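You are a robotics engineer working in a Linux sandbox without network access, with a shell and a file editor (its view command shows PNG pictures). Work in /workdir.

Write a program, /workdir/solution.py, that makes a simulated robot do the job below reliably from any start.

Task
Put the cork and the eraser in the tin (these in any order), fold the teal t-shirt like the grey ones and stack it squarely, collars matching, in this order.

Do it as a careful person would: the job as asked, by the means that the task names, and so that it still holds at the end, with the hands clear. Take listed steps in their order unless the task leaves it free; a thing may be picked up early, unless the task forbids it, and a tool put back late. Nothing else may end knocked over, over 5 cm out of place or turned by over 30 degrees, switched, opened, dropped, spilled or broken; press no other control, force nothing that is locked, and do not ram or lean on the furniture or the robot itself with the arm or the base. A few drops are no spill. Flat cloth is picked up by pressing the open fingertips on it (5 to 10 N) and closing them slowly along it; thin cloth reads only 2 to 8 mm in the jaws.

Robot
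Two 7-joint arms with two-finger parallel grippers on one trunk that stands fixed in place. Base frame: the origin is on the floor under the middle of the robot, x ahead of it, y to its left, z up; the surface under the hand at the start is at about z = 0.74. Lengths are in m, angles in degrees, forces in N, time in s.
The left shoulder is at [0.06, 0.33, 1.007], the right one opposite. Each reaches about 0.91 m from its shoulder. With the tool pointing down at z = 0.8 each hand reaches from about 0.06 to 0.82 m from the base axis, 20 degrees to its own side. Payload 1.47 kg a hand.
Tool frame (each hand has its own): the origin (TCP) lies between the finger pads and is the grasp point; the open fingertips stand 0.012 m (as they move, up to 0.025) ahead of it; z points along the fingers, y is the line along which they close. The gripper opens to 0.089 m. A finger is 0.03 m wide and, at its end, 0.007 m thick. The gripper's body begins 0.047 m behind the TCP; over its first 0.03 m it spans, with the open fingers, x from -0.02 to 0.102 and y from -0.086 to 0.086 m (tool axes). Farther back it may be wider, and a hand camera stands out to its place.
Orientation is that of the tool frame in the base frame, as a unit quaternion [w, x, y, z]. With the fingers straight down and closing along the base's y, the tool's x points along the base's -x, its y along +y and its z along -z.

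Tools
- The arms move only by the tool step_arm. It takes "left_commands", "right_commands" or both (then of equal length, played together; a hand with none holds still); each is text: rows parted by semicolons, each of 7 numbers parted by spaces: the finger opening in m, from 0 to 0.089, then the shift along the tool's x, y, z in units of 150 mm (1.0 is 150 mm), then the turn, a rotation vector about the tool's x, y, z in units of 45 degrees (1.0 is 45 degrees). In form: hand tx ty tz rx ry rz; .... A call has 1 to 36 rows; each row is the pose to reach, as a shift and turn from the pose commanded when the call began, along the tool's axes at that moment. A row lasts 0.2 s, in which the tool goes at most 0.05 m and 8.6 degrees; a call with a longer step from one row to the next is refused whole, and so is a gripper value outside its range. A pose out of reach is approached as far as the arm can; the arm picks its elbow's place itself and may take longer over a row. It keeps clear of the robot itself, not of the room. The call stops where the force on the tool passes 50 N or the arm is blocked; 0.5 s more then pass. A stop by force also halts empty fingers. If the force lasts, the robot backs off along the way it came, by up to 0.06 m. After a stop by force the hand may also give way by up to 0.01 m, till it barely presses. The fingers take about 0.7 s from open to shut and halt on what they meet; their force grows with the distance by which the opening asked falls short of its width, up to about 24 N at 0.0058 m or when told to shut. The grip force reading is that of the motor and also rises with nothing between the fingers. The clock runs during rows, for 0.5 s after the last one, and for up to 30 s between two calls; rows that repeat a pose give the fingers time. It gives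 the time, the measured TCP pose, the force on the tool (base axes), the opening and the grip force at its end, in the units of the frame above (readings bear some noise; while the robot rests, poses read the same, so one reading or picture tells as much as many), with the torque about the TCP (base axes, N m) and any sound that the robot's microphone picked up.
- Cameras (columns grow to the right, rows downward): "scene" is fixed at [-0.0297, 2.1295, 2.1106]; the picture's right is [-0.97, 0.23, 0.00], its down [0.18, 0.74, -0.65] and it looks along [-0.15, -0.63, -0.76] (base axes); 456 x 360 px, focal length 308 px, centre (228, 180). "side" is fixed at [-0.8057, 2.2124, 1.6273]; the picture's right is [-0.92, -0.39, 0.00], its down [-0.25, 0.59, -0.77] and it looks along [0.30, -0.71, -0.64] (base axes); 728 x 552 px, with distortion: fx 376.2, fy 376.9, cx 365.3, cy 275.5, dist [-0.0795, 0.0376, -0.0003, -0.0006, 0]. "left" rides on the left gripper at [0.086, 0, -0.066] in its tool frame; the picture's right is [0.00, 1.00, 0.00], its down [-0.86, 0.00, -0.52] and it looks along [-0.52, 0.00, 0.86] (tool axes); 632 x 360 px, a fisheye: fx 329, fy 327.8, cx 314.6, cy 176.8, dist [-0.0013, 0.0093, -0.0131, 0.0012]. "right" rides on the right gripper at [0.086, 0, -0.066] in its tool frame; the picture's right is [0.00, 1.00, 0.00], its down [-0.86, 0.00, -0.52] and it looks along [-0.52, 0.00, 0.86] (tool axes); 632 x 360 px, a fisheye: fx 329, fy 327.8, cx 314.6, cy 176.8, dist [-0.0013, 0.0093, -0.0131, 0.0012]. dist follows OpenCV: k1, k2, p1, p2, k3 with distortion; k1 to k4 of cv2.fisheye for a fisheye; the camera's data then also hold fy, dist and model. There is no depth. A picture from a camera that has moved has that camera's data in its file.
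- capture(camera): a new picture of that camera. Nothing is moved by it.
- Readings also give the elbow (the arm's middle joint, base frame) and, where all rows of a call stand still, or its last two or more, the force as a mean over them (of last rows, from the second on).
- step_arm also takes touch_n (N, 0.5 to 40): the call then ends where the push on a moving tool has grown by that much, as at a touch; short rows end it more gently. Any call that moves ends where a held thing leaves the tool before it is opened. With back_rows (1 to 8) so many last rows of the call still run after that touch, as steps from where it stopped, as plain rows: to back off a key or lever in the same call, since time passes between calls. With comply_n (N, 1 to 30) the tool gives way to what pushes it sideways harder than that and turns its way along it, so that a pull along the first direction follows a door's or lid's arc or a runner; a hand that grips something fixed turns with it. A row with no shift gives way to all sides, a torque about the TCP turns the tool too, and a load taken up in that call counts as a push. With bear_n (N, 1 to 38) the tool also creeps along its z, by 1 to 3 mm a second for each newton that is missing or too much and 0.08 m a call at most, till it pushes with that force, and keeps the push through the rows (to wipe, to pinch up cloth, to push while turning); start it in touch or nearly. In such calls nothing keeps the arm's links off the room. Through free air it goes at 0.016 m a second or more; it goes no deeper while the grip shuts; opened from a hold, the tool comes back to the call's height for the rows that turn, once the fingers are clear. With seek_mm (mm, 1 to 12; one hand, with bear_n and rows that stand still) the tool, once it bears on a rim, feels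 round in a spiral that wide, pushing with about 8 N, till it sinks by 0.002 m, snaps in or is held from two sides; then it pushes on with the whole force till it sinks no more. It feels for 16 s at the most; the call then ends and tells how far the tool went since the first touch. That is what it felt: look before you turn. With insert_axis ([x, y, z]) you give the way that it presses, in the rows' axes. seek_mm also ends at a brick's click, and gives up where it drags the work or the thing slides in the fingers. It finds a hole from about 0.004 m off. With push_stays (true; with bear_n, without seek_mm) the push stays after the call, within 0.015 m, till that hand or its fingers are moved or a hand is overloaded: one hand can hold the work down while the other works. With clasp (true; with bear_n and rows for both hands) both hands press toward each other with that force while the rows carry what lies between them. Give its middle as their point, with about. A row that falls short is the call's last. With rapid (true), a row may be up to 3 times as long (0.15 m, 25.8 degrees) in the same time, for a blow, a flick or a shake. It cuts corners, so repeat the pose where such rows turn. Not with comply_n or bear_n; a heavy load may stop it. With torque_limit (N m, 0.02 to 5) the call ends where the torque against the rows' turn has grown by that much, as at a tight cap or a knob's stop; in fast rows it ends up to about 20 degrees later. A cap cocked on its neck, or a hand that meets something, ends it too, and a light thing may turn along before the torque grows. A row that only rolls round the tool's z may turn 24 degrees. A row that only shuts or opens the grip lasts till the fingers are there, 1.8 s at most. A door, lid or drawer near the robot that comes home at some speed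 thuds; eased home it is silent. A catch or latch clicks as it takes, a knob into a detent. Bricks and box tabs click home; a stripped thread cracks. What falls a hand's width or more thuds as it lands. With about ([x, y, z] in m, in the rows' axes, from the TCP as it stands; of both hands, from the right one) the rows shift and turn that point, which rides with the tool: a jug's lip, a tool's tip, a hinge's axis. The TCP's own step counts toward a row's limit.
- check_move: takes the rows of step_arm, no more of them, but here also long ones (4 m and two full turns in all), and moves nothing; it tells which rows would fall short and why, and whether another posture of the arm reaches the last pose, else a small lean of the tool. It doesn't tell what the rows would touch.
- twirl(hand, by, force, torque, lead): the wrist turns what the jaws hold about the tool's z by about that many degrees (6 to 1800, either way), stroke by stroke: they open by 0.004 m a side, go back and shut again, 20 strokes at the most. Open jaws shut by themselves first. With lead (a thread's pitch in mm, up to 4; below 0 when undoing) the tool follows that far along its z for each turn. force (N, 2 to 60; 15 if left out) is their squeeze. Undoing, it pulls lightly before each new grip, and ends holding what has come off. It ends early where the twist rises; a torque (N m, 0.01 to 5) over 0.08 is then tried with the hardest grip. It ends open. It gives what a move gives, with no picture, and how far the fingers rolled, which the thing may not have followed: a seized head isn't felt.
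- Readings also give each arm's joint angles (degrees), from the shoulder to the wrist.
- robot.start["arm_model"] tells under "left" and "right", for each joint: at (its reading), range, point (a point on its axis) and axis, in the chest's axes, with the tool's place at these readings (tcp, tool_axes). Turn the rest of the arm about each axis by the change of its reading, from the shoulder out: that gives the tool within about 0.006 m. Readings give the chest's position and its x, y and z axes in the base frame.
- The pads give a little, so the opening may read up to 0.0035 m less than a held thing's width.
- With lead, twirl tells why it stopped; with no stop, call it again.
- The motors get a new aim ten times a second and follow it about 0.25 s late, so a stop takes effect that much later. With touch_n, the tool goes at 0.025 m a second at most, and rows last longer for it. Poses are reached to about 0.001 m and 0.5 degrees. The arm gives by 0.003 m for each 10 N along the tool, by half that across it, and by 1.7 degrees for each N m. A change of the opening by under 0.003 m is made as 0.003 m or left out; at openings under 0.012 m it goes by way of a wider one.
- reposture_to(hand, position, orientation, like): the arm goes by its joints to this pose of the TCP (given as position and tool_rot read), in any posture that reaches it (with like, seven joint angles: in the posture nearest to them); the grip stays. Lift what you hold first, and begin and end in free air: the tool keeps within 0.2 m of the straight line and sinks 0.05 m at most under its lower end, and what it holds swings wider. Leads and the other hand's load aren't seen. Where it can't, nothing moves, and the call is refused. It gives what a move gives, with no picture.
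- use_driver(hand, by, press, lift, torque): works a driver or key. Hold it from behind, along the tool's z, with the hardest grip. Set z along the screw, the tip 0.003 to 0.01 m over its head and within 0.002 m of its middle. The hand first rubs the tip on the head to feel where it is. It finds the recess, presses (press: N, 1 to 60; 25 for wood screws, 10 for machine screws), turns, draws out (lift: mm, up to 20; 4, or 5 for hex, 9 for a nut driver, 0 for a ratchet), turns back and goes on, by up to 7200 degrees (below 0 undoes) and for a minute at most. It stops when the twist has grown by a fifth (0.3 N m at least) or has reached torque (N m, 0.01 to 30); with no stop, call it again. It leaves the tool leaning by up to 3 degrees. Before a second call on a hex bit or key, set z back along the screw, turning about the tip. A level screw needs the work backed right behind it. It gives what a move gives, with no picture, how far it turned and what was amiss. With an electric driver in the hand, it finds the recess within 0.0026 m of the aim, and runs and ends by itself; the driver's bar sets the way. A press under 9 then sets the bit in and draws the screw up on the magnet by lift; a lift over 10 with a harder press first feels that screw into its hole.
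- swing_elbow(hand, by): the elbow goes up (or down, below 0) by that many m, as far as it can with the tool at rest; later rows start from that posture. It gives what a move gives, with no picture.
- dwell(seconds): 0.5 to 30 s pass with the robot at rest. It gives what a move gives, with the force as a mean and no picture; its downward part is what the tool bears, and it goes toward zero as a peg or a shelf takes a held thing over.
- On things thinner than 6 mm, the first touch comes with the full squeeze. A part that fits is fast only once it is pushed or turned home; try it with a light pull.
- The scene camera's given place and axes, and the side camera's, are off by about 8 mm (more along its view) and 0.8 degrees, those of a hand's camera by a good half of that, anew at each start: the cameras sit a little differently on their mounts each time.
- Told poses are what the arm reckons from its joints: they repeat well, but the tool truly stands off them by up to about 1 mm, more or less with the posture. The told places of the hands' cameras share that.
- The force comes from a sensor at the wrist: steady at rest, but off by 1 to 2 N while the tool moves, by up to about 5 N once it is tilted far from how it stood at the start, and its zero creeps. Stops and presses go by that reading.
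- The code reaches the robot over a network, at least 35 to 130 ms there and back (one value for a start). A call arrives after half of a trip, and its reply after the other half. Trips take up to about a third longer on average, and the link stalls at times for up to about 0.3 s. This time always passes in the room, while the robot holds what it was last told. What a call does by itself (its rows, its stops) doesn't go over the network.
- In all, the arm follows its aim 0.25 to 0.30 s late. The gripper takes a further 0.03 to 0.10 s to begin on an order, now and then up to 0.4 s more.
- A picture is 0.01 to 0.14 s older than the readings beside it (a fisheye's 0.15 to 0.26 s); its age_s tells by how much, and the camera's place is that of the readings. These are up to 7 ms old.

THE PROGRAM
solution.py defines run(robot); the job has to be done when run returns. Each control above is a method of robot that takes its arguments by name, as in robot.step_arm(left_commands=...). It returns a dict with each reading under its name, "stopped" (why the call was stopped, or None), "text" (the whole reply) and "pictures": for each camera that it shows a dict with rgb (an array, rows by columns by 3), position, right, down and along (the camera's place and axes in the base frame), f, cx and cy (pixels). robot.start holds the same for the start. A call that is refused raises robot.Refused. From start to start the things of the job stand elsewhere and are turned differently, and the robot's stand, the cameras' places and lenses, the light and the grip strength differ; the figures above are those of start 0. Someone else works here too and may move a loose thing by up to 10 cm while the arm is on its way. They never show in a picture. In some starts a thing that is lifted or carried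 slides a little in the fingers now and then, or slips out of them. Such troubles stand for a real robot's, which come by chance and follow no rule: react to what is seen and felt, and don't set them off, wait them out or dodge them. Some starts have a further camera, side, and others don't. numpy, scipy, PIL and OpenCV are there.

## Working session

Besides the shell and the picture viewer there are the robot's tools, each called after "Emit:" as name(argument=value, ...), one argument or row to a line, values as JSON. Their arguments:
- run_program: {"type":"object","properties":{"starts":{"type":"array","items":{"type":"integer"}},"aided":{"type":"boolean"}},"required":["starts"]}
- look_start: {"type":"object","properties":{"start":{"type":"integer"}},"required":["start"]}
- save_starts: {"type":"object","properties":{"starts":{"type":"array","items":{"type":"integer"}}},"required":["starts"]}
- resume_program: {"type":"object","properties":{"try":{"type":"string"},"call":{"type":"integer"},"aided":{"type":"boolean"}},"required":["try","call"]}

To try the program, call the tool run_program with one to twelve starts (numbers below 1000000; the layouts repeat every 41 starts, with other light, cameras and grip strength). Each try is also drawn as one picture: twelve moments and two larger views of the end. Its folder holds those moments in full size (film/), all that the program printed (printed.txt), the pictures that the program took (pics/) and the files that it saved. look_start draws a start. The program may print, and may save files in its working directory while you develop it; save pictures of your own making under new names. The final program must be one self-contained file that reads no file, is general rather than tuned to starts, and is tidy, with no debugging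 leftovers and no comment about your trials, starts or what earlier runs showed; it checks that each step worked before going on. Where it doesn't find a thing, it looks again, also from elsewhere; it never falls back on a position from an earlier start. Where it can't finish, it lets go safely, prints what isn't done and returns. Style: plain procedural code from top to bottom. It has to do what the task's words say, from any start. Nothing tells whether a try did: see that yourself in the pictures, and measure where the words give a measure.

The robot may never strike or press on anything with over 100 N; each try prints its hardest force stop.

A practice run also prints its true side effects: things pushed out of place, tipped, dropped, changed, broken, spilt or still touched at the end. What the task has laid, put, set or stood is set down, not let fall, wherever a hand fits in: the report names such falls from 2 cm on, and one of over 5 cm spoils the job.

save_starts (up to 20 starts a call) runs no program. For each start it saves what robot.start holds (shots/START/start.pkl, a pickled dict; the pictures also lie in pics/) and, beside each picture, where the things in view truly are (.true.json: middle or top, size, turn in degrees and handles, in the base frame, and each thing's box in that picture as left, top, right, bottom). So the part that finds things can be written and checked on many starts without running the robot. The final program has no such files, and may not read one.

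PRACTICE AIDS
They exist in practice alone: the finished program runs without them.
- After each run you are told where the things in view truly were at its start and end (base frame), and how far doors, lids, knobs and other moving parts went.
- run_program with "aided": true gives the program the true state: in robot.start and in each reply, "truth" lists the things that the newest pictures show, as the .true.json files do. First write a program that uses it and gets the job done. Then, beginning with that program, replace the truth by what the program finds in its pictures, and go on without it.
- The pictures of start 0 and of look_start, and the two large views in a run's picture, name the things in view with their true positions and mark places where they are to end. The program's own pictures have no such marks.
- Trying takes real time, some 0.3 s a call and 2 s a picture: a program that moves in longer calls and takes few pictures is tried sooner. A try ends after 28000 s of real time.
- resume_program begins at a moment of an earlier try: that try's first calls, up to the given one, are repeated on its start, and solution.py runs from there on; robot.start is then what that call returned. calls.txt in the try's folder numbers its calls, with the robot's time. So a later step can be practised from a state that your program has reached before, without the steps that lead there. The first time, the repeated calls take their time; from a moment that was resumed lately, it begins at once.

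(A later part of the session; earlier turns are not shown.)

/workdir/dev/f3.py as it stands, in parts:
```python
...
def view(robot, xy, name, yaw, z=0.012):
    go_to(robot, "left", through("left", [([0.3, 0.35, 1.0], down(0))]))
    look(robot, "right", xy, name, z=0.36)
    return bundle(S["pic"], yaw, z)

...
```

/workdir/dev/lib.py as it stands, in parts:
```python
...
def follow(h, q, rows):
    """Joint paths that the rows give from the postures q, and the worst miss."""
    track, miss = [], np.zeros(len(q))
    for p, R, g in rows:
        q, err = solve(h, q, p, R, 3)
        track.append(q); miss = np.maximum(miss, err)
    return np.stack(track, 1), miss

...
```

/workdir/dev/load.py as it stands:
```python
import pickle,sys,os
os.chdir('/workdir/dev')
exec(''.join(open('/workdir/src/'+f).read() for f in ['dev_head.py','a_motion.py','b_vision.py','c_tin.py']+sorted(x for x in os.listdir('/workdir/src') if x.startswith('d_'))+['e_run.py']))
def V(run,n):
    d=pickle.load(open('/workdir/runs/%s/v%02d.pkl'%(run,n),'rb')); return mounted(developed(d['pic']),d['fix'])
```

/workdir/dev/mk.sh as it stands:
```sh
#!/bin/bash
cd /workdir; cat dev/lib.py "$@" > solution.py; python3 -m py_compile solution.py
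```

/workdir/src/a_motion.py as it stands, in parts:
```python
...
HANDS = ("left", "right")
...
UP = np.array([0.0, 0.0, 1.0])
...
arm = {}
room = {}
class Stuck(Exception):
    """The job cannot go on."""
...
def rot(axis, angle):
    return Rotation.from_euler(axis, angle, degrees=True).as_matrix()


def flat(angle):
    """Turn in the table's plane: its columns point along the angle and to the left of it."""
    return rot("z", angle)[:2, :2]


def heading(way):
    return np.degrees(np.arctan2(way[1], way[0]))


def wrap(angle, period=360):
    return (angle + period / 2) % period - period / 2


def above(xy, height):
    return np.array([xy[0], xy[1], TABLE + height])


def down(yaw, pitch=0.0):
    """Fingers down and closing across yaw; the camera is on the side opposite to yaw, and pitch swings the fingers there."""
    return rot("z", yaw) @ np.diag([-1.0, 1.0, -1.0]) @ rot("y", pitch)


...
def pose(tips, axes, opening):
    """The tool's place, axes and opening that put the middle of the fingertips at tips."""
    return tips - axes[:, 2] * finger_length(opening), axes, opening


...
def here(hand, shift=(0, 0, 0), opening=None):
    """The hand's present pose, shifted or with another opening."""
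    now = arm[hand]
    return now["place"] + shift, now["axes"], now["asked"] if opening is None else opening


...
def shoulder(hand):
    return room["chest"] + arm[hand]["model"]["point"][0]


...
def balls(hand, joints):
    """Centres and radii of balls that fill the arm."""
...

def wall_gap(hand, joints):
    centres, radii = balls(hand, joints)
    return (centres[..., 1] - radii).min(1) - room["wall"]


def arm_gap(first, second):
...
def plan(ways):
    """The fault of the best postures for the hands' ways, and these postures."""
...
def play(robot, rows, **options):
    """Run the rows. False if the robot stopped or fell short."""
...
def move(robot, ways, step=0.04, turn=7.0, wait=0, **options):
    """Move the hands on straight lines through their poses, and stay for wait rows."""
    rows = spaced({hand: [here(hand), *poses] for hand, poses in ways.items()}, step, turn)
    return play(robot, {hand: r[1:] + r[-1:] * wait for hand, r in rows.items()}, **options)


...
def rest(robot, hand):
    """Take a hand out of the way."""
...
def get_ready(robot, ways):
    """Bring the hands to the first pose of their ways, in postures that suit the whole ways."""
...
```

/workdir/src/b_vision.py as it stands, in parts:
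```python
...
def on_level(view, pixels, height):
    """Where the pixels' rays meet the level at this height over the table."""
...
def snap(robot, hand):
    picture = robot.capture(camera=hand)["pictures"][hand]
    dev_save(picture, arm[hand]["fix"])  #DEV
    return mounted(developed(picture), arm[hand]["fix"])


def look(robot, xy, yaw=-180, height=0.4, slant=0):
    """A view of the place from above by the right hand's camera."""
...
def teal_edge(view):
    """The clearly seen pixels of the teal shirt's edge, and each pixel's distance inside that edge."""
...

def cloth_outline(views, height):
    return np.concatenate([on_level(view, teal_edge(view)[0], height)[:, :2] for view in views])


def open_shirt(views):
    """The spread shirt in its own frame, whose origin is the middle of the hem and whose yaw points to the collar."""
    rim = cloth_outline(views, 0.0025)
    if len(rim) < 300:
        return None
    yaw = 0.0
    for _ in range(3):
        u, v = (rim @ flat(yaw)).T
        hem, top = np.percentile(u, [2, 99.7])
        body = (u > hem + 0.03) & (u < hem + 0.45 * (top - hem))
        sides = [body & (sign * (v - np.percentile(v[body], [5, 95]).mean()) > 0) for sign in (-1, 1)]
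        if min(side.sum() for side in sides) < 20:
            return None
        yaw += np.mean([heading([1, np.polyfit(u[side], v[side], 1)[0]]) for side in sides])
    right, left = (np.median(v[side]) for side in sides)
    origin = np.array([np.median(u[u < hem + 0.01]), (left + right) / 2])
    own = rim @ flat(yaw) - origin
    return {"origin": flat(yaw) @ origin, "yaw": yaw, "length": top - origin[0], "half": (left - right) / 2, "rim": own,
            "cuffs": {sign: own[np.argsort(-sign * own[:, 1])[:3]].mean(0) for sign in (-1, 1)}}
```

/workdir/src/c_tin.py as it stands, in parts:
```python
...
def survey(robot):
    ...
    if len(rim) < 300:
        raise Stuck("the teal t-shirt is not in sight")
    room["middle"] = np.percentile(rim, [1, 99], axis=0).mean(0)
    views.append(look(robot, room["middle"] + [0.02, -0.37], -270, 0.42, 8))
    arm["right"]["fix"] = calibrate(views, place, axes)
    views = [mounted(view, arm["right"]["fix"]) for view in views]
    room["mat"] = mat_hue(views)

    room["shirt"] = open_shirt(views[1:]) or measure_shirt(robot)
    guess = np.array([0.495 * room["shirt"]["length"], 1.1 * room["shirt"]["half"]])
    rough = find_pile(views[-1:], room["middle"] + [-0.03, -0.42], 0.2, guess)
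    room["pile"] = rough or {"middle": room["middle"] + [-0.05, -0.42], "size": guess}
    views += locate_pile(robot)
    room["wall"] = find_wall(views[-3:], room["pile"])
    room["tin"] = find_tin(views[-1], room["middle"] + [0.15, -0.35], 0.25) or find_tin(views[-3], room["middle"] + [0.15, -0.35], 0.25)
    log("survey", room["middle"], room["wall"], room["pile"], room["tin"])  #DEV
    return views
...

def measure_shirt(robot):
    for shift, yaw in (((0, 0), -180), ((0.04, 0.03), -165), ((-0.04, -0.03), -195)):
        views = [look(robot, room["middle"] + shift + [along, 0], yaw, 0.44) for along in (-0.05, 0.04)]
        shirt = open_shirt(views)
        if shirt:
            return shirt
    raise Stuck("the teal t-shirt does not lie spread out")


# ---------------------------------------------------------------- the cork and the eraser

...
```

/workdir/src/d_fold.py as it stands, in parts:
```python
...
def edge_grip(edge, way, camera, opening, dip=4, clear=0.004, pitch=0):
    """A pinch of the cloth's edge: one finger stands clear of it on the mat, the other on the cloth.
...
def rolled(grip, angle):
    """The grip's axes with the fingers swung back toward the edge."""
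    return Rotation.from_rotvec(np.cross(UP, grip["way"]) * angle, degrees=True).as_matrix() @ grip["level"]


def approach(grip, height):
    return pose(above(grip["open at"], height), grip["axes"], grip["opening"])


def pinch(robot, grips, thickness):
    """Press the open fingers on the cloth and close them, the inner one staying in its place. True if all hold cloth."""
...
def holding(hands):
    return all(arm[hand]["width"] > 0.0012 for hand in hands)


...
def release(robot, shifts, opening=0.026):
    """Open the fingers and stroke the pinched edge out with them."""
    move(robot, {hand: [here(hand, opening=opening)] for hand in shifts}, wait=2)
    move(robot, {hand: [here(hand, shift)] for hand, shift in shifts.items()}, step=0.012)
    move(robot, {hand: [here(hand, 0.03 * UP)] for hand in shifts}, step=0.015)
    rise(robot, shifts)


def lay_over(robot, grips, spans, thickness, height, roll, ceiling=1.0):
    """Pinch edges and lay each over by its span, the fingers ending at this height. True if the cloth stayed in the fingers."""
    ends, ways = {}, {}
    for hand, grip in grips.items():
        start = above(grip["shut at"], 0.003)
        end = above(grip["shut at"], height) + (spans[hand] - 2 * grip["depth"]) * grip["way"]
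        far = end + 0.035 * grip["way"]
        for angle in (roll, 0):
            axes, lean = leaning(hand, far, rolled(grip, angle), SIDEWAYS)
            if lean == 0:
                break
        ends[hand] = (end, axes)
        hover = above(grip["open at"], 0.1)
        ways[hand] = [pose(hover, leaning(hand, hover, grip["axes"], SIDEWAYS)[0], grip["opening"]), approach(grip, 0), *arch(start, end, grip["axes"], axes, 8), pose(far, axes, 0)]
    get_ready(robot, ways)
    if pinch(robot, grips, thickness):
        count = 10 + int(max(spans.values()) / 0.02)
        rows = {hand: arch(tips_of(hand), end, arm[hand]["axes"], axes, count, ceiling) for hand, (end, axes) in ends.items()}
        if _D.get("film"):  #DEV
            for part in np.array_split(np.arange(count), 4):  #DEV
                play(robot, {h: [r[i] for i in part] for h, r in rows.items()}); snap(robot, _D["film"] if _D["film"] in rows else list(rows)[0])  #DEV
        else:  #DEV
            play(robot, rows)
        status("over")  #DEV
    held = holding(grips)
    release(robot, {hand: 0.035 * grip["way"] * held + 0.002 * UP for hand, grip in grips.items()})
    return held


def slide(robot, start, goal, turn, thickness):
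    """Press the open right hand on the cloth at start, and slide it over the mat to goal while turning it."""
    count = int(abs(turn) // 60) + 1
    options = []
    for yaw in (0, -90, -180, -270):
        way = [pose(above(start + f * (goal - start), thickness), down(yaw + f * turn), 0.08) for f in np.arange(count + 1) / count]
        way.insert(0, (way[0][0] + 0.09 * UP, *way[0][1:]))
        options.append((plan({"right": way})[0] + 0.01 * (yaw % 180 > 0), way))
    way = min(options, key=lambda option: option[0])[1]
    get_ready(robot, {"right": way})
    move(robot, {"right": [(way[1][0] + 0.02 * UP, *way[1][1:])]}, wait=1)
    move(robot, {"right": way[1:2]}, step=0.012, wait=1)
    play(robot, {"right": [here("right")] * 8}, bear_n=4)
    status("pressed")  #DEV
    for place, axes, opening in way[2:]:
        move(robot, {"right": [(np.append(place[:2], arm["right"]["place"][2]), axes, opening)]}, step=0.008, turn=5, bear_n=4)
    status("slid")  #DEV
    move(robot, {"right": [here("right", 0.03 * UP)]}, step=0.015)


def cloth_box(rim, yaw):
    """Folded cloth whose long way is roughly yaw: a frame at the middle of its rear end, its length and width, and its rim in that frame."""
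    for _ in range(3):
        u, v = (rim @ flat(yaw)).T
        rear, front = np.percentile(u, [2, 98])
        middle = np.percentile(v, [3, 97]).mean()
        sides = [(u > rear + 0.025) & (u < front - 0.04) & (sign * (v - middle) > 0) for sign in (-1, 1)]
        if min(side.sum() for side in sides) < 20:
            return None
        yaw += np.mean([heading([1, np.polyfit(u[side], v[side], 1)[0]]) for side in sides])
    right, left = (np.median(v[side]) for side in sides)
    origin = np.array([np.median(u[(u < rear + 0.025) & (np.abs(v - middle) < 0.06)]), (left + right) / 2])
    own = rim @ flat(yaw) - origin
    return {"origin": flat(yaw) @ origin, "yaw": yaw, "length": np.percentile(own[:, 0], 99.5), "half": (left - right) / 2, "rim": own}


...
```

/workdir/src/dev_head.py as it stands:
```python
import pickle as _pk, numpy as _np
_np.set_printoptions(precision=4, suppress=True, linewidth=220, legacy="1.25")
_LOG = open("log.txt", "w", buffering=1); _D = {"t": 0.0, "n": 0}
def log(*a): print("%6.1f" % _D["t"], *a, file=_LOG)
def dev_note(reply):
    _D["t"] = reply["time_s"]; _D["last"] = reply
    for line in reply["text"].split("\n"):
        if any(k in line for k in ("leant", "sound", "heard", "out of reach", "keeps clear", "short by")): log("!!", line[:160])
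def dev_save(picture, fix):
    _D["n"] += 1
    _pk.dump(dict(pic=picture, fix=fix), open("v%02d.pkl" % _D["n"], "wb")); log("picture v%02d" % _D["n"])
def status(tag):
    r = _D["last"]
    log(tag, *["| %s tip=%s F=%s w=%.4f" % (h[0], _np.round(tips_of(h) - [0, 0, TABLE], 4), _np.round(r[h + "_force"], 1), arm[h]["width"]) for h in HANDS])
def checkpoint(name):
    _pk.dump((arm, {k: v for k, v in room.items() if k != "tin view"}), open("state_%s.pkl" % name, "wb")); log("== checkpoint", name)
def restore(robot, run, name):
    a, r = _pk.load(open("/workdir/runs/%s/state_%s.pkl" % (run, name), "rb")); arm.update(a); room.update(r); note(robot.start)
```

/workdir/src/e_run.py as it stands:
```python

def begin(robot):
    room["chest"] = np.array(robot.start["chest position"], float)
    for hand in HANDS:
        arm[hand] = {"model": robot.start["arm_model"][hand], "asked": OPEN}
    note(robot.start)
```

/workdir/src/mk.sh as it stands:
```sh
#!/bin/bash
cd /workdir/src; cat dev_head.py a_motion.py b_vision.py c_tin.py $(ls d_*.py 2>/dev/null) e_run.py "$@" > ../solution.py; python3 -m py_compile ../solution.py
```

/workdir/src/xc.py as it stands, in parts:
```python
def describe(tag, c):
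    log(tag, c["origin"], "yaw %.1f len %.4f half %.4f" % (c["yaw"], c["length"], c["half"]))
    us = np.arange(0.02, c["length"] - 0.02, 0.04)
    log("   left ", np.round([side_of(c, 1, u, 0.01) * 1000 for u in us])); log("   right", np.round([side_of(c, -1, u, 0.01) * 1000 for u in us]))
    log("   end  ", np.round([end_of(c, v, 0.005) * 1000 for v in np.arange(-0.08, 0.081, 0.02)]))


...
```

View /workdir/dev/m.jpg

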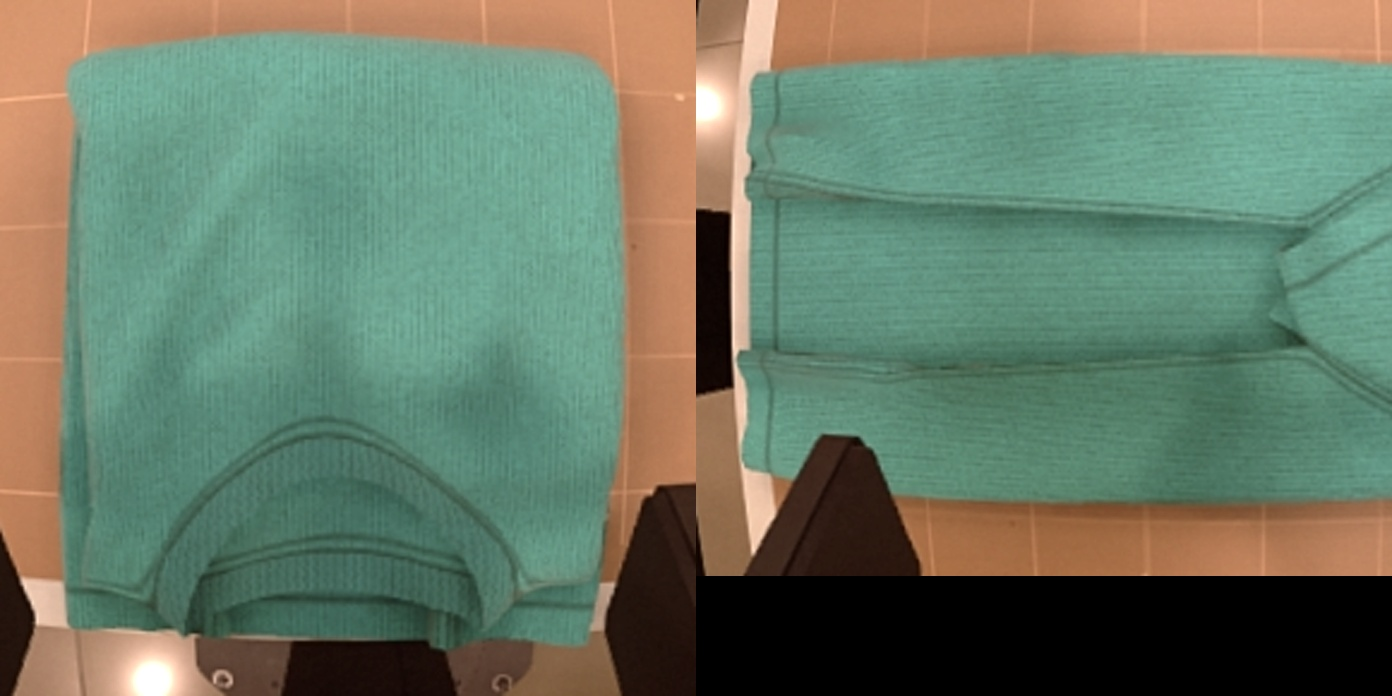

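```bash
cd /workdir/src; python3 - <<'E'
s=open('b_vision.py').read()
s=s[:s.index('def cloth_outline')]
s+='''def cloth_outline(views, height):
    return np.concatenate([on_level(view, teal_edge(view)[0], height)[:, :2] for view in views])


def cloth_in(views, height, yaw=0.0, straight=0.5):
    """The shirt as it lies, in a frame from the middle of its rear end along roughly yaw. None if it is not seen.

    straight is the part of its length, from the rear, whose sides are straight.
    """
    rim = cloth_outline(views, height)
    if len(rim) < 200:
        return None
    for _ in range(3):
        u, v = (rim @ flat(yaw)).T
        rear, front = np.percentile(u, [2, 99.5])
        body = (u > rear + 0.03) & (u < rear + straight * (front - rear))
        middle = np.percentile(v[body], [5, 95]).mean() if body.any() else 0
        sides = [body & (sign * (v - middle) > 0.04) for sign in (-1, 1)]
        end = (u < rear + 0.025) & (np.abs(v - middle) < 0.06)
        if min(part.sum() for part in (*sides, end)) < 15:
            return None
        right, left = (np.median(v[side]) for side in sides)
        origin = flat(yaw) @ [np.median(u[end]), (left + right) / 2]
        yaw += np.mean([heading([1, np.polyfit(u[side], v[side], 1)[0]]) for side in sides])
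    own = (rim - origin) @ flat(yaw)
    return {"origin": origin, "yaw": yaw, "length": np.percentile(own[:, 0], 99.5), "half": (left - right) / 2, "rim": own, "height": height}


def at(cloth, u, v):
    return cloth["origin"] + flat(cloth["yaw"]) @ [u, v]


def middle_of(cloth):
    return at(cloth, cloth["length"] / 2, 0)


def side_of(cloth, sign, u, reach=0.015):
    """How far out the cloth's edge lies on that side, around u."""
    rim = cloth["rim"]
    near = sign * rim[np.abs(rim[:, 0] - u) < reach, 1]
    return np.percentile(near[near > 0], 90) if (near > 0).any() else cloth["half"]


def end_of(cloth, v, reach=0.015):
    """How far the cloth's front end lies along it, around v."""
    rim = cloth["rim"]
    near = rim[(np.abs(rim[:, 1] - v) < reach) & (rim[:, 0] > 0.6 * cloth["length"]), 0]
    return np.percentile(near, 90) if len(near) else cloth["length"]


def tip_of(cloth, sign):
    """The outermost point on that side."""
    return cloth["rim"][np.argsort(-sign * cloth["rim"][:, 1])[:3]].mean(0)


def still_there(view, cloth):
    """Whether the view shows the cloth's edge where it was measured."""
    seen = (cloth_outline([view], cloth["height"]) - cloth["origin"]) @ flat(cloth["yaw"])
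    seen = seen[np.linalg.norm(at(cloth, 0, 0) + seen @ flat(cloth["yaw"]).T - view["eye"][:2], axis=1) < 0.2]
    gaps = np.linalg.norm(seen[:, None] - cloth["rim"], axis=2).min(1)
    log("still there?", len(seen), np.percentile(gaps, [50, 75, 90]) if len(seen) else None)  #DEV
    return len(seen) > 20 and np.median(gaps) < 0.008
'''
open('b_vision.py','w').write(s)
s=open('d_fold.py').read()
s=s[:s.index('def cloth_box')].rstrip()+"\n"
open('d_fold.py','w').write(s)
s=open('a_motion.py').read()
s=s.replace('''def wall_gap(hand, joints):
    centres, radii = balls(hand, joints)
    return (centres[..., 1] - radii).min(1) - room["wall"]
''','''def wall_gap(hand, joints):
    """How far the arm keeps from the wall; the hand, whose place is known better than the elbow's, is given a credit."""
    centres, radii = balls(hand, joints)
    return (centres[..., 1] - radii + 0.025 * (np.arange(len(radii)) >= len(radii) - 5)).min(1) - room["wall"]
''')
open('a_motion.py','w').write(s)
E
cat > d_stack.py <<'E'


# ---------------------------------------------------------------- stacking

def side_grips(bundle, splays):
    """Both hands' pinches on the bundle's right side, the left hand's by the fold and the right hand's by the shoulder."""
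    along, left = flat(bundle["yaw"]).T
    spots = {"left": (0.032, -along), "right": (bundle["length"] - 0.046, along)}
    return {hand: edge_grip(at(bundle, u, -side_of(bundle, -1, u)), left, camera, 0.046, 8, 0.005, -splays[hand]) for hand, (u, camera) in spots.items()}


def haul(bundle, grips, rolls, short):
    """The hands' ways that draw the bundle onto the pile, up to short of its place; the last pose ends the stroke after letting go."""
    pile = room["pile"]
    turn = pile["yaw"] - bundle["yaw"]
    left = flat(pile["yaw"])[:, 1]
    top = pile["height"] + 0.009
    ways = {}
    for hand, grip in grips.items():
        start, back = grip["shut at"], grip["way"][:2]
        end = pile["middle"] + flat(turn) @ (start - middle_of(bundle)) + (0.012 + short) * left
        axes = rot("z", turn) @ rolled(grip, rolls[hand])
        ways[hand] = [pose(above(start - 0.02 * back, 0.06), grip["axes"], 0), pose(above(start - 0.05 * back, top + 0.06), grip["level"], 0)]
        ways[hand] += [pose(above(end + out * left, top + over), axes, 0) for out, over in ((0.1, 0.06), (0.02, 0.04), (0, 0.015), (-0.025, 0.02))]
    return ways


def best_haul(bundles):
    """Of these places for the bundle and the ways to hold it, the most upright that the arms can follow."""
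    choices = [({"left": a, "right": b}, {"left": c, "right": d}, short) for a, b, c, d, short in
               ((25, 20, 12, 0, 0), (35, 25, 15, 0, 0), (45, 30, 20, 0, 0), (50, 35, 22, 0, 0), (50, 35, 22, 0, 0.01), (50, 35, 22, 0, 0.02), (50, 35, 22, 0, 0.035))]
    best = None
    for rolls, splays, short in choices:
        for bundle in bundles:
            grips = side_grips(bundle, splays)
            ways = haul(bundle, grips, rolls, short)
            fault = plan({hand: [approach(grips[hand], 0.1), approach(grips[hand], 0), *ways[hand]] for hand in HANDS})[0]
            log("  haul", rolls, splays, short, "%.0f" % (bundle["yaw"] - room["pile"]["yaw"]), "%.2f" % fault, room.get("why"))  #DEV
            if best is None or fault < best[0]:
                best = (fault, bundle, grips, ways)
            if fault < 0.15:
                return best[1:]
    return best[1:]
E
cat > ../dev/t_h.py <<'E'
exec(open('/workdir/dev/load.py').read())
import json,time
def lay(s):
    T=json.load(open(f'/workdir/shots/{s}/pics/000_scene.true.json'))['things']+json.load(open(f'/workdir/shots/{s}/pics/000_right.true.json'))['things']
    sh=[t for t in T if 'teal' in t['name']][0]; p=max([t for t in T if 'folded' in t['name']],key=lambda t:t['centre'][2])
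    return np.array(sh['centre'][:2]),np.array(p['centre'][:2]),p['yaw']+90
class R: pass
def load(s):
    r=R(); r.start=pickle.load(open(f'/workdir/shots/{s}/start.pkl','rb')); begin(r)
    c,p,y=lay(s); room['wall']=c[1]-0.571; room['pile']=dict(middle=p,yaw=y,height=0.033,size=np.array([.218,.178])); room['middle']=c
    return c,p,y
def fake(mid,yaw,L=0.222,h=0.093):
    us=np.arange(0,L,0.005); rim=np.vstack([np.c_[us,us*0+h],np.c_[us,us*0-h]])
    return dict(origin=mid-flat(yaw)[:,0]*L/2,yaw=yaw,length=L,half=h,rim=rim)
if __name__=='__main__':
    def log(*a): print(*a)
    for s in map(int,sys.argv[1:]):
        c,p,y=load(s); print('start',s,p,y); t=time.time()
        best_haul([fake(p+flat(y+o/3)@[0,0.33],y+o) for o in (0,-25)]); print(time.time()-t)
E
python3 ../dev/t_h.py 0 19 15 11 7 30
```

```text
start 0 [ 0.426 -0.428] 2.0
  haul {'left': 25, 'right': 20} {'left': 12, 'right': 0} 0 0 16.63 gap -0.003 wall 0.045 faults 15.49 0.00
  haul {'left': 25, 'right': 20} {'left': 12, 'right': 0} 0 -25 16.14 gap 0.016 wall 0.045 faults 15.56 0.00
  haul {'left': 35, 'right': 25} {'left': 15, 'right': 0} 0 0 1.38 gap 0.009 wall 0.050 faults 0.61 0.00
  haul {'left': 35, 'right': 25} {'left': 15, 'right': 0} 0 -25 0.61 gap 0.039 wall 0.057 faults 0.61 0.00
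  haul {'left': 45, 'right': 30} {'left': 20, 'right': 0} 0 0 0.13 gap 0.031 wall 0.051 faults 0.00 0.00
0.5034115314483643
start 19 [ 0.4   -0.467] 8.0
  haul {'left': 25, 'right': 20} {'left': 12, 'right': 0} 0 0 33.02 gap -0.003 wall 0.067 faults 31.88 0.00
  haul {'left': 25, 'right': 20} {'left': 12, 'right': 0} 0 -25 32.50 gap 0.014 wall 0.067 faults 31.88 0.00
  haul {'left': 35, 'right': 25} {'left': 15, 'right': 0} 0 0 19.50 gap 0.009 wall 0.074 faults 18.71 0.00
  haul {'left': 35, 'right': 25} {'left': 15, 'right': 0} 0 -25 18.73 gap 0.035 wall 0.077 faults 18.73 0.00
  haul {'left': 45, 'right': 30} {'left': 20, 'right': 0} 0 0 13.09 gap 0.029 wall 0.086 faults 12.89 0.00
  haul {'left': 45, 'right': 30} {'left': 20, 'right': 0} 0 -25 12.89 gap 0.036 wall 0.086 faults 12.89 0.00
  haul {'left': 50, 'right': 35} {'left': 22, 'right': 0} 0 0 7.69 gap 0.028 wall 0.077 faults 7.47 0.00
  haul {'left': 50, 'right': 35} {'left': 22, 'right': 0} 0 -25 7.70 gap 0.028 wall 0.090 faults 7.48 0.00
  haul {'left': 50, 'right': 35} {'left': 22, 'right': 0} 0.01 0 3.16 gap 0.027 wall 0.077 faults 2.93 0.00
  haul {'left': 50, 'right': 35} {'left': 22, 'right': 0} 0.01 -25 3.15 gap 0.027 wall 0.090 faults 2.92 0.00
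  haul {'left': 50, 'right': 35} {'left': 22, 'right': 0} 0.02 0 0.22 gap 0.028 wall 0.077 faults 0.00 0.00
  haul {'left': 50, 'right': 35} {'left': 22, 'right': 0} 0.02 -25 0.22 gap 0.028 wall 0.090 faults 0.00 0.00
  haul {'left': 50, 'right': 35} {'left': 22, 'right': 0} 0.035 0 0.15 gap 0.030 wall 0.099 faults 0.00 0.00
  haul {'left': 50, 'right': 35} {'left': 22, 'right': 0} 0.035 -25 0.15 gap 0.030 wall 0.090 faults 0.00 0.00
1.518681287765503
start 15 [ 0.533 -0.335] 25.0
  haul {'left': 25, 'right': 20} {'left': 12, 'right': 0} 0 0 19.67 gap -0.014 wall 0.052 faults 18.19 0.00
  haul {'left': 25, 'right': 20} {'left': 12, 'right': 0} 0 -25 19.35 gap -0.004 wall 0.058 faults 18.19 0.00
  haul {'left': 35, 'right': 25} {'left': 15, 'right': 0} 0 0 3.28 gap -0.004 wall 0.059 faults 2.11 0.00
  haul {'left': 35, 'right': 25} {'left': 15, 'right': 0} 0 -25 2.67 gap 0.016 wall 0.064 faults 2.11 0.00
  haul {'left': 45, 'right': 30} {'left': 20, 'right': 0} 0 0 0.46 gap 0.020 wall 0.041 faults 0.00 0.00
  haul {'left': 45, 'right': 30} {'left': 20, 'right': 0} 0 -25 0.00 gap 0.037 wall 0.071 faults 0.00 0.00
0.6124217510223389
start 11 [ 0.364 -0.332] -18.0
  haul {'left': 25, 'right': 20} {'left': 12, 'right': 0} 0 0 0.77 gap 0.034 wall 0.022 faults 0.00 0.73
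  haul {'left': 25, 'right': 20} {'left': 12, 'right': 0} 0 -25 0.34 gap 0.024 wall 0.075 faults 0.00 0.00
  haul {'left': 35, 'right': 25} {'left': 15, 'right': 0} 0 0 0.57 gap 0.020 wall 0.045 faults 0.00 0.11
  haul {'left': 35, 'right': 25} {'left': 15, 'right': 0} 0 -25 0.00 gap 0.039 wall 0.085 faults 0.00 0.00
0.37598371505737305
start 7 [ 0.5   -0.417] 1.0
  haul {'left': 25, 'right': 20} {'left': 12, 'right': 0} 0 0 20.85 gap -0.007 wall 0.056 faults 19.59 0.00
  haul {'left': 25, 'right': 20} {'left': 12, 'right': 0} 0 -25 20.32 gap 0.011 wall 0.054 faults 19.59 0.00
  haul {'left': 35, 'right': 25} {'left': 15, 'right': 0} 0 0 7.78 gap 0.009 wall 0.043 faults 7.01 0.00
  haul {'left': 35, 'right': 25} {'left': 15, 'right': 0} 0 -25 6.99 gap 0.043 wall 0.040 faults 6.99 0.00
  haul {'left': 45, 'right': 30} {'left': 20, 'right': 0} 0 0 0.08 gap 0.032 wall 0.041 faults 0.00 0.00
0.49906373023986816
start 30 [ 0.355 -0.31 ] -7.0
  haul {'left': 25, 'right': 20} {'left': 12, 'right': 0} 0 0 0.51 gap 0.029 wall 0.032 faults 0.00 0.33
  haul {'left': 25, 'right': 20} {'left': 12, 'right': 0} 0 -25 0.32 gap 0.024 wall 0.061 faults 0.00 0.00
  haul {'left': 35, 'right': 25} {'left': 15, 'right': 0} 0 0 0.42 gap 0.043 wall 0.030 faults 0.00 0.42
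  haul {'left': 35, 'right': 25} {'left': 15, 'right': 0} 0 -25 0.00 gap 0.038 wall 0.045 faults 0.00 0.00
0.4311399459838867
```

```bash
cd /workdir/src; cat > d_stack.py <<'E'


# ---------------------------------------------------------------- folding the shirt

def measure(robot, what, xy, lens, *shape):
    """Measure the shirt from above, from other places too if need be; shape is passed on to cloth_in."""
    for shift, yaw, higher in (((0, 0), -180, 0), ((0, 0), -165, 0.05), ((-0.03, -0.06), -195, 0.08)):
        cloth = cloth_in([look(robot, xy + shift, yaw, min(lens + higher, 0.48))], *shape)
        if cloth:
            describe(what, cloth)  #DEV
            return cloth
    raise Stuck(f"the {what} is not in sight")


def fold_side(robot, shirt, sign, crease):
    """Lay one side with its sleeve over the back, creasing it this far from the middle line."""
    far, near = HANDS[::sign]
    along, left = flat(shirt["yaw"]).T
    cuff = tip_of(shirt, sign)
    spots = {near: (0.02, side_of(shirt, sign, 0.02), 0.004, 0), far: (cuff[0] - 0.005, abs(cuff[1]), -0.002, -0.012)}
    grips = {hand: edge_grip(at(shirt, u, sign * v), -sign * left, -along, 0.034, 4, clear) for hand, (u, v, clear, _) in spots.items()}
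    spans = {hand: 2 * (v - crease) + extra for hand, (_, v, _, extra) in spots.items()}
    return lay_over(robot, shirt, grips, spans, 0.008, 0.015, 20)


def fold_sides(robot):
    width = room["pile"]["size"][1] + 0.002
    shirt = measure(robot, "spread t-shirt", room["middle"] + [-0.02, 0], 0.44, 0.0025, room["shirt"]["yaw"])
    fold_side(robot, shirt, 1, width / 2)
    shirt = measure(robot, "t-shirt", at(shirt, 0.21, -0.05), 0.44, 0.004, shirt["yaw"])
    fold_side(robot, shirt, -1, width - shirt["half"])
    return measure(robot, "t-shirt", at(shirt, 0.21, 0.03), 0.44, 0.005, shirt["yaw"], 0.85)


def fold_collar(robot, strip):
    """Roll the collar's end over onto the hem, low enough for the sleeves to stay in their places."""
    along, left = flat(strip["yaw"]).T
    beyond = at(strip, strip["length"], 0)[0] - 0.722
    if beyond > 0:
        start = at(strip, 0.1, 0)
        slide(robot, [(start, 0), (start - (beyond + 0.004) * along, 0)], 0.01)
        strip = measure(robot, "t-shirt", middle_of(strip) - [0.03, 0], 0.44, 0.005, strip["yaw"], 0.85)
    grips, spans = {}, {}
    for hand, sign in zip(HANDS, (1, -1)):
        u = end_of(strip, sign * 0.068) - 0.002
        grips[hand] = edge_grip(at(strip, u, sign * 0.068), -along, sign * left, 0.04, 3, 0.004, -8)
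        spans[hand] = 2 * (u - 0.445 * strip["length"])
    lay_over(robot, strip, grips, spans, 0.01, 0.026, 15, 0.05)
    return measure(robot, "folded t-shirt", at(strip, 0.1, 0), 0.32, 0.012, strip["yaw"] + 180, 0.8)


# ---------------------------------------------------------------- stacking

def stage(robot, bundle):
    """Slide the bundle beside the pile, its collar pointing nearly the same way."""
    pile = room["pile"]
    goal, yaw = pile["middle"] + flat(pile["yaw"] - 7)[:, 1] * 0.33, pile["yaw"] - 22
    for _ in range(4):
        start, turn = middle_of(bundle), wrap(yaw - bundle["yaw"])
        if np.linalg.norm(start - goal) < 0.03 and abs(turn) < 8:
            return bundle
        inward = np.maximum(start, [room["hem"] + 0.12, -1])
        slide(robot, [(start, 0), (inward, 0), (goal, turn)], 0.024)
        bundle = measure(robot, "folded t-shirt", goal, 0.32, 0.012, yaw, 0.8)
    raise Stuck("the folded t-shirt does not slide to the pile")


def haul(bundle, grips, stroke, short):
    """The hands' ways that draw the bundle up onto the pile, stopping short by so much; the last pose ends the stroke after letting go."""
    pile = room["pile"]
    turn = pile["yaw"] - bundle["yaw"]
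    left = flat(pile["yaw"])[:, 1]
    top = pile["height"] + 0.009
    ways = {}
    for hand, roll, splay, out in (("left", 45, 5, stroke), ("right", 30, 0, 0.025)):
        grip = grips[hand]
        start, back = grip["shut at"], grip["way"][:2]
        end = pile["middle"] + flat(turn) @ (start - middle_of(bundle)) + (0.012 + short) * left
        axes = rot("z", turn) @ rolled(grip, roll) @ rot("y", -splay)
        ways[hand] = [pose(above(start - 0.02 * back, 0.06), grip["axes"], 0), pose(above(start - 0.05 * back, top + 0.06), grip["level"], 0)]
        ways[hand] += [pose(above(end + v * left, top + over), axes, 0) for v, over in ((0.1, 0.06), (0.02, 0.04), (0, 0.015), (-out, 0.018))]
    return ways


def draw_on(robot, bundle):
    """Pinch the bundle's side with both hands and draw it onto the pile."""
    along, left = flat(bundle["yaw"]).T
    spots = {"left": (0.032, -along, 15), "right": (bundle["length"] - 0.046, along, 0)}
    grips = {hand: edge_grip(at(bundle, u, -side_of(bundle, -1, u)), left, camera, 0.046, 8, 0.005, -splay) for hand, (u, camera, splay) in spots.items()}
    for stroke, short in ((0.025, 0), (0.012, 0), (0, 0), (0, 0.008), (0, 0.016), (0, 0.025), (0, 0.04)):
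        ways = haul(bundle, grips, stroke, short)
        whole = {hand: [approach(grips[hand], 0.1), approach(grips[hand], 0), *ways[hand]] for hand in HANDS}
        fault = plan(whole)[0]
        log("  haul", stroke, short, "%.2f" % fault, room.get("why"))  #DEV
        if fault < 0.6:
            break
    if robot is None: return  #DEV
    get_ready(robot, whole)
    pinch(robot, grips, 0.02)
    for a, b in ((0, 2), (2, 5)):
        move(robot, {hand: way[a:b] for hand, way in ways.items()}, step=0.015, turn=5)
        status("hauled"); snap(robot, "left"); snap(robot, "right")  #DEV
    release(robot, {hand: way[-1][0] - way[-2][0] for hand, way in ways.items()}, 0.028)
    move(robot, {"left": [here("left", (0, 0.3, 0.08))]})
E
python3 - <<'E'
s=open('d_fold.py').read()
s=s.replace('def lay_over(robot, grips,','def lay_over(robot, cloth, grips,')
s=s.replace('''    get_ready(robot, ways)
    if pinch(''','''    get_ready(robot, ways)
    if not still_there(snap(robot, "right"), cloth):
        return False
    if pinch(''')
s=s[:s.index('def slide')]+'''def slide(robot, stops, thickness):
    """Press the open right hand on the cloth and slide it over the mat; each stop is a place and the turn made by then."""
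    path = stops[:1]
    for (start, before), (goal, after) in zip(stops, stops[1:]):
        count = int(abs(after - before) // 60) + (np.linalg.norm(goal - start) > 0.002 or after != before)
        path += [(start + f * (goal - start), before + f * (after - before)) for f in np.arange(1, count + 1) / max(count, 1)]
    options = []
    for yaw in (0, -90, -180, -270):
        way = [pose(above(xy, thickness), down(yaw + turn), 0.08) for xy, turn in path]
        way.insert(0, (way[0][0] + 0.09 * UP, *way[0][1:]))
        options.append((plan({"right": way})[0] + 0.01 * (yaw % 180 > 0), way))
    way = min(options, key=lambda option: option[0])[1]
    rest(robot, "left")
    get_ready(robot, {"right": way})
    move(robot, {"right": [(way[1][0] + 0.02 * UP, *way[1][1:])]}, wait=1)
    move(robot, {"right": way[1:2]}, step=0.012, wait=1)
    play(robot, {"right": [here("right")] * 10}, bear_n=4)
    status("pressed")  #DEV
    for place, axes, opening in way[2:]:
        move(robot, {"right": [(np.append(place[:2], arm["right"]["place"][2]), axes, opening)]}, step=0.008, turn=5, bear_n=4)
    status("slid")  #DEV
    move(robot, {"right": [here("right", 0.03 * UP)]}, step=0.015)
'''
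s=s.replace('> 0.0012 for hand','> 0.0008 for hand')
open('d_fold.py','w').write(s)
s=open('c_tin.py').read()
s=s.replace('open_shirt(views[1:]) or measure_shirt(robot)','cloth_in(views[1:], 0.0025) or measure(robot, "spread t-shirt", room["middle"], 0.44, 0.0025)\n    room["hem"] = room["shirt"]["origin"][0]')
a=s.index('def measure_shirt'); b=s.index('# ---------------------------------------------------------------- the cork')
s=s[:a]+s[b:]
open('c_tin.py','w').write(s)
open('dev_head.py','a').write('''def describe(tag, c):
    log(tag, c["origin"], "yaw %.1f len %.4f half %.4f" % (c["yaw"], c["length"], c["half"]))
    us = _np.arange(0.02, c["length"] - 0.02, 0.04)
    log("   left ", _np.round([side_of(c, 1, u, 0.01) * 1000 for u in us]), "right", _np.round([side_of(c, -1, u, 0.01) * 1000 for u in us]))
    log("   end  ", _np.round([end_of(c, v, 0.005) * 1000 for v in _np.arange(-0.08, 0.081, 0.02)]))
''')
E
cat > x4.py <<'E'
def show_stack(robot):
    pile = room["pile"]
    view = look(robot, pile["middle"], -270, 0.36, 8)
    b = cloth_in([view], 0.054, pile["yaw"], 0.8); describe("stacked", b)
    log("offset", (middle_of(b) - pile["middle"]) @ flat(pile["yaw"]), b["yaw"] - pile["yaw"])
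    look(robot, pile["middle"], -270, 0.2, 45)

def run(robot):
    restore(robot, "025_start0", "tin"); room["hem"] = room["shirt"]["origin"][0]
    strip = room["strip"] = fold_sides(robot); checkpoint("strip")
    bundle = room["bundle"] = fold_collar(robot, strip); checkpoint("bundle")
    bundle = room["bundle"] = stage(robot, bundle); checkpoint("staged")
    draw_on(robot, bundle); checkpoint("drawn")
    show_stack(robot)
E
./mk.sh x4.py; cd ..; python3 - <<'E'
exec(open('/workdir/dev/t_h.py').read().split("if __name__")[0])
def log(*a): print(*a,end=' ')
for s in range(41):
    c,p,y=load(s); print('\nstart',s,end='')
    draw_on(None,fake(p+flat(y-7)@[0,0.33],y-22))
E
```

```text
start 0  haul 0.025 0 0.00 gap 0.038 wall 0.059 faults 0.00 0.00 
start 1  haul 0.025 0 0.00 gap 0.042 wall 0.060 faults 0.00 0.00 
start 2  haul 0.025 0 0.00 gap 0.044 wall 0.042 faults 0.00 0.00 
start 3  haul 0.025 0 0.00 gap 0.036 wall 0.052 faults 0.00 0.00 
start 4  haul 0.025 0 0.00 gap 0.038 wall 0.042 faults 0.00 0.00 
start 5  haul 0.025 0 0.00 gap 0.039 wall 0.065 faults 0.00 0.00 
start 6  haul 0.025 0 0.01 gap 0.035 wall 0.051 faults 0.00 0.00 
start 7  haul 0.025 0 0.00 gap 0.041 wall 0.046 faults 0.00 0.00 
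start 8  haul 0.025 0 0.00 gap 0.045 wall 0.054 faults 0.00 0.00 
start 9  haul 0.025 0 0.00 gap 0.038 wall 0.057 faults 0.00 0.00 
start 10  haul 0.025 0 0.00 gap 0.039 wall 0.061 faults 0.00 0.00 
start 11  haul 0.025 0 0.00 gap 0.041 wall 0.046 faults 0.00 0.00 
start 12  haul 0.025 0 0.00 gap 0.049 wall 0.043 faults 0.00 0.00 
start 13  haul 0.025 0 0.00 gap 0.038 wall 0.041 faults 0.00 0.00 
start 14  haul 0.025 0 0.00 gap 0.038 wall 0.042 faults 0.00 0.00 
start 15  haul 0.025 0 0.53 gap 0.017 wall 0.040 faults 0.00 0.01 
start 16  haul 0.025 0 0.00 gap 0.038 wall 0.061 faults 0.00 0.00 
start 17  haul 0.025 0 0.00 gap 0.039 wall 0.058 faults 0.00 0.00 
start 18  haul 0.025 0 0.15 gap 0.035 wall 0.036 faults 0.00 0.15 
start 19  haul 0.025 0 13.06 gap 0.032 wall 0.086 faults 12.98 0.00   haul 0.012 0 6.09 gap 0.032 wall 0.086 faults 6.01 0.00   haul 0 0 0.08 gap 0.032 wall 0.086 faults 0.00 0.00 
start 20  haul 0.025 0 0.63 gap 0.033 wall 0.026 faults 0.00 0.58   haul 0.012 0 0.58 gap 0.038 wall 0.026 faults 0.00 0.58 
start 21  haul 0.025 0 0.00 gap 0.039 wall 0.052 faults 0.00 0.00 
start 22  haul 0.025 0 0.00 gap 0.038 wall 0.075 faults 0.00 0.00 
start 23  haul 0.025 0 0.00 gap 0.039 wall 0.042 faults 0.00 0.00 
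start 24  haul 0.025 0 0.00 gap 0.039 wall 0.046 faults 0.00 0.00 
start 25  haul 0.025 0 0.00 gap 0.041 wall 0.057 faults 0.00 0.00 
start 26  haul 0.025 0 0.57 gap 0.024 wall 0.034 faults 0.00 0.24 
start 27  haul 0.025 0 0.00 gap 0.046 wall 0.064 faults 0.00 0.00 
start 28  haul 0.025 0 0.00 gap 0.038 wall 0.076 faults 0.00 0.00 
start 29  haul 0.025 0 0.00 gap 0.038 wall 0.052 faults 0.00 0.00 
start 30  haul 0.025 0 0.00 gap 0.038 wall 0.095 faults 0.00 0.00 
start 31  haul 0.025 0 0.00 gap 0.035 wall 0.041 faults 0.00 0.00 
start 32  haul 0.025 0 0.00 gap 0.047 wall 0.044 faults 0.00 0.00 
start 33  haul 0.025 0 0.00 gap 0.042 wall 0.054 faults 0.00 0.00 
start 34  haul 0.025 0 0.00 gap 0.038 wall 0.040 faults 0.00 0.00 
start 35  haul 0.025 0 0.29 gap 0.039 wall 0.083 faults 0.29 0.00 
start 36  haul 0.025 0 0.00 gap 0.043 wall 0.043 faults 0.00 0.00 
start 37  haul 0.025 0 0.00 gap 0.040 wall 0.042 faults 0.00 0.00 
start 38  haul 0.025 0 0.00 gap 0.040 wall 0.040 faults 0.00 0.00 
start 39  haul 0.025 0 0.13 gap 0.031 wall 0.045 faults 0.00 0.00 
start 40  haul 0.025 0 0.00 gap 0.039 wall 0.052 faults 0.00 0.00 
```

Emit:
resume_program(
  try="025_start0",
  call=45,
)

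```text
start 0: the program ran to its end; ended at 269 s after 96 calls; force stops 0; side effects: none; picture: runs/030_start0/film.png
truly, at the start (base frame, m): cork middle [0.401, -0.205, 0.757], turned -32.0 degrees; tin top [0.754, -0.316, 0.744], turned -68.0 degrees; eraser middle [0.349, 0.251, 0.748], turned 150.0 degrees; teal t-shirt middle [0.521, 0.02, 0.742], its own corners (two of the hem, then the upper outer ends) [[0.29, -0.146, 0.742], [0.289, 0.187, 0.742], [0.636, 0.273, 0.743], [0.636, -0.232, 0.743]], the middle of its top edge [0.724, 0.02, 0.742], 100% lying open; palette middle [0.393, 0.383, 0.749], turned -90.0 degrees; thimble cup middle [0.32, 0.381, 0.753], turned -90.0 degrees; model cradle middle [0.486, 0.41, 0.747], turned -90.0 degrees; folded grey t-shirt middle [0.426, -0.428, 0.771], turned -88.0 degrees; wooden painting handle middle [0.398, 0.453, 0.768], turned -90.0 degrees; folded grey t-shirt middle [0.436, -0.424, 0.75], turned -91.0 degrees; coal store middle [0.582, 0.44, 0.774], turned -90.0 degrees; thimble cup middle [0.32, 0.443, 0.753], turned -90.0 degrees
truly, at the end (base frame, m): cork middle [0.792, -0.313, 0.761], turned 121.0 degrees; tin top [0.758, -0.314, 0.744], turned -66.0 degrees; eraser middle [0.772, -0.343, 0.752], turned 0.0 degrees; teal t-shirt middle [0.418, -0.41, 0.791], its own corners (two of the hem, then the upper outer ends) [[0.513, -0.361, 0.792], [0.514, -0.444, 0.791], [0.449, -0.364, 0.798], [0.395, -0.408, 0.787]], the middle of its top edge [0.523, -0.413, 0.788], 25% lying open; folded grey t-shirt middle [0.438, -0.43, 0.75], turned -90.0 degrees; folded grey t-shirt middle [0.43, -0.451, 0.771], turned -85.0 degrees; thimble cup middle [0.32, 0.443, 0.753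], turned -90.0 degrees; thimble cup middle [0.32, 0.381, 0.753], turned -90.0 degrees; wooden painting handle middle [0.398, 0.453, 0.768], turned -90.0 degrees; palette middle [0.393, 0.383, 0.749], turned -90.0 degrees; purple brush middle [0.374, 0.566, 0.756], turned 1.0 degrees; drip tray middle [0.315, 0.579, 0.746], turned -90.0 degrees; tin middle [0.758, -0.314, 0.75], turned -66.0 degrees; model cradle middle [0.486, 0.41, 0.747], turned -90.0 degrees; coal store middle [0.582, 0.44, 0.774], turned -90.0 degrees
```

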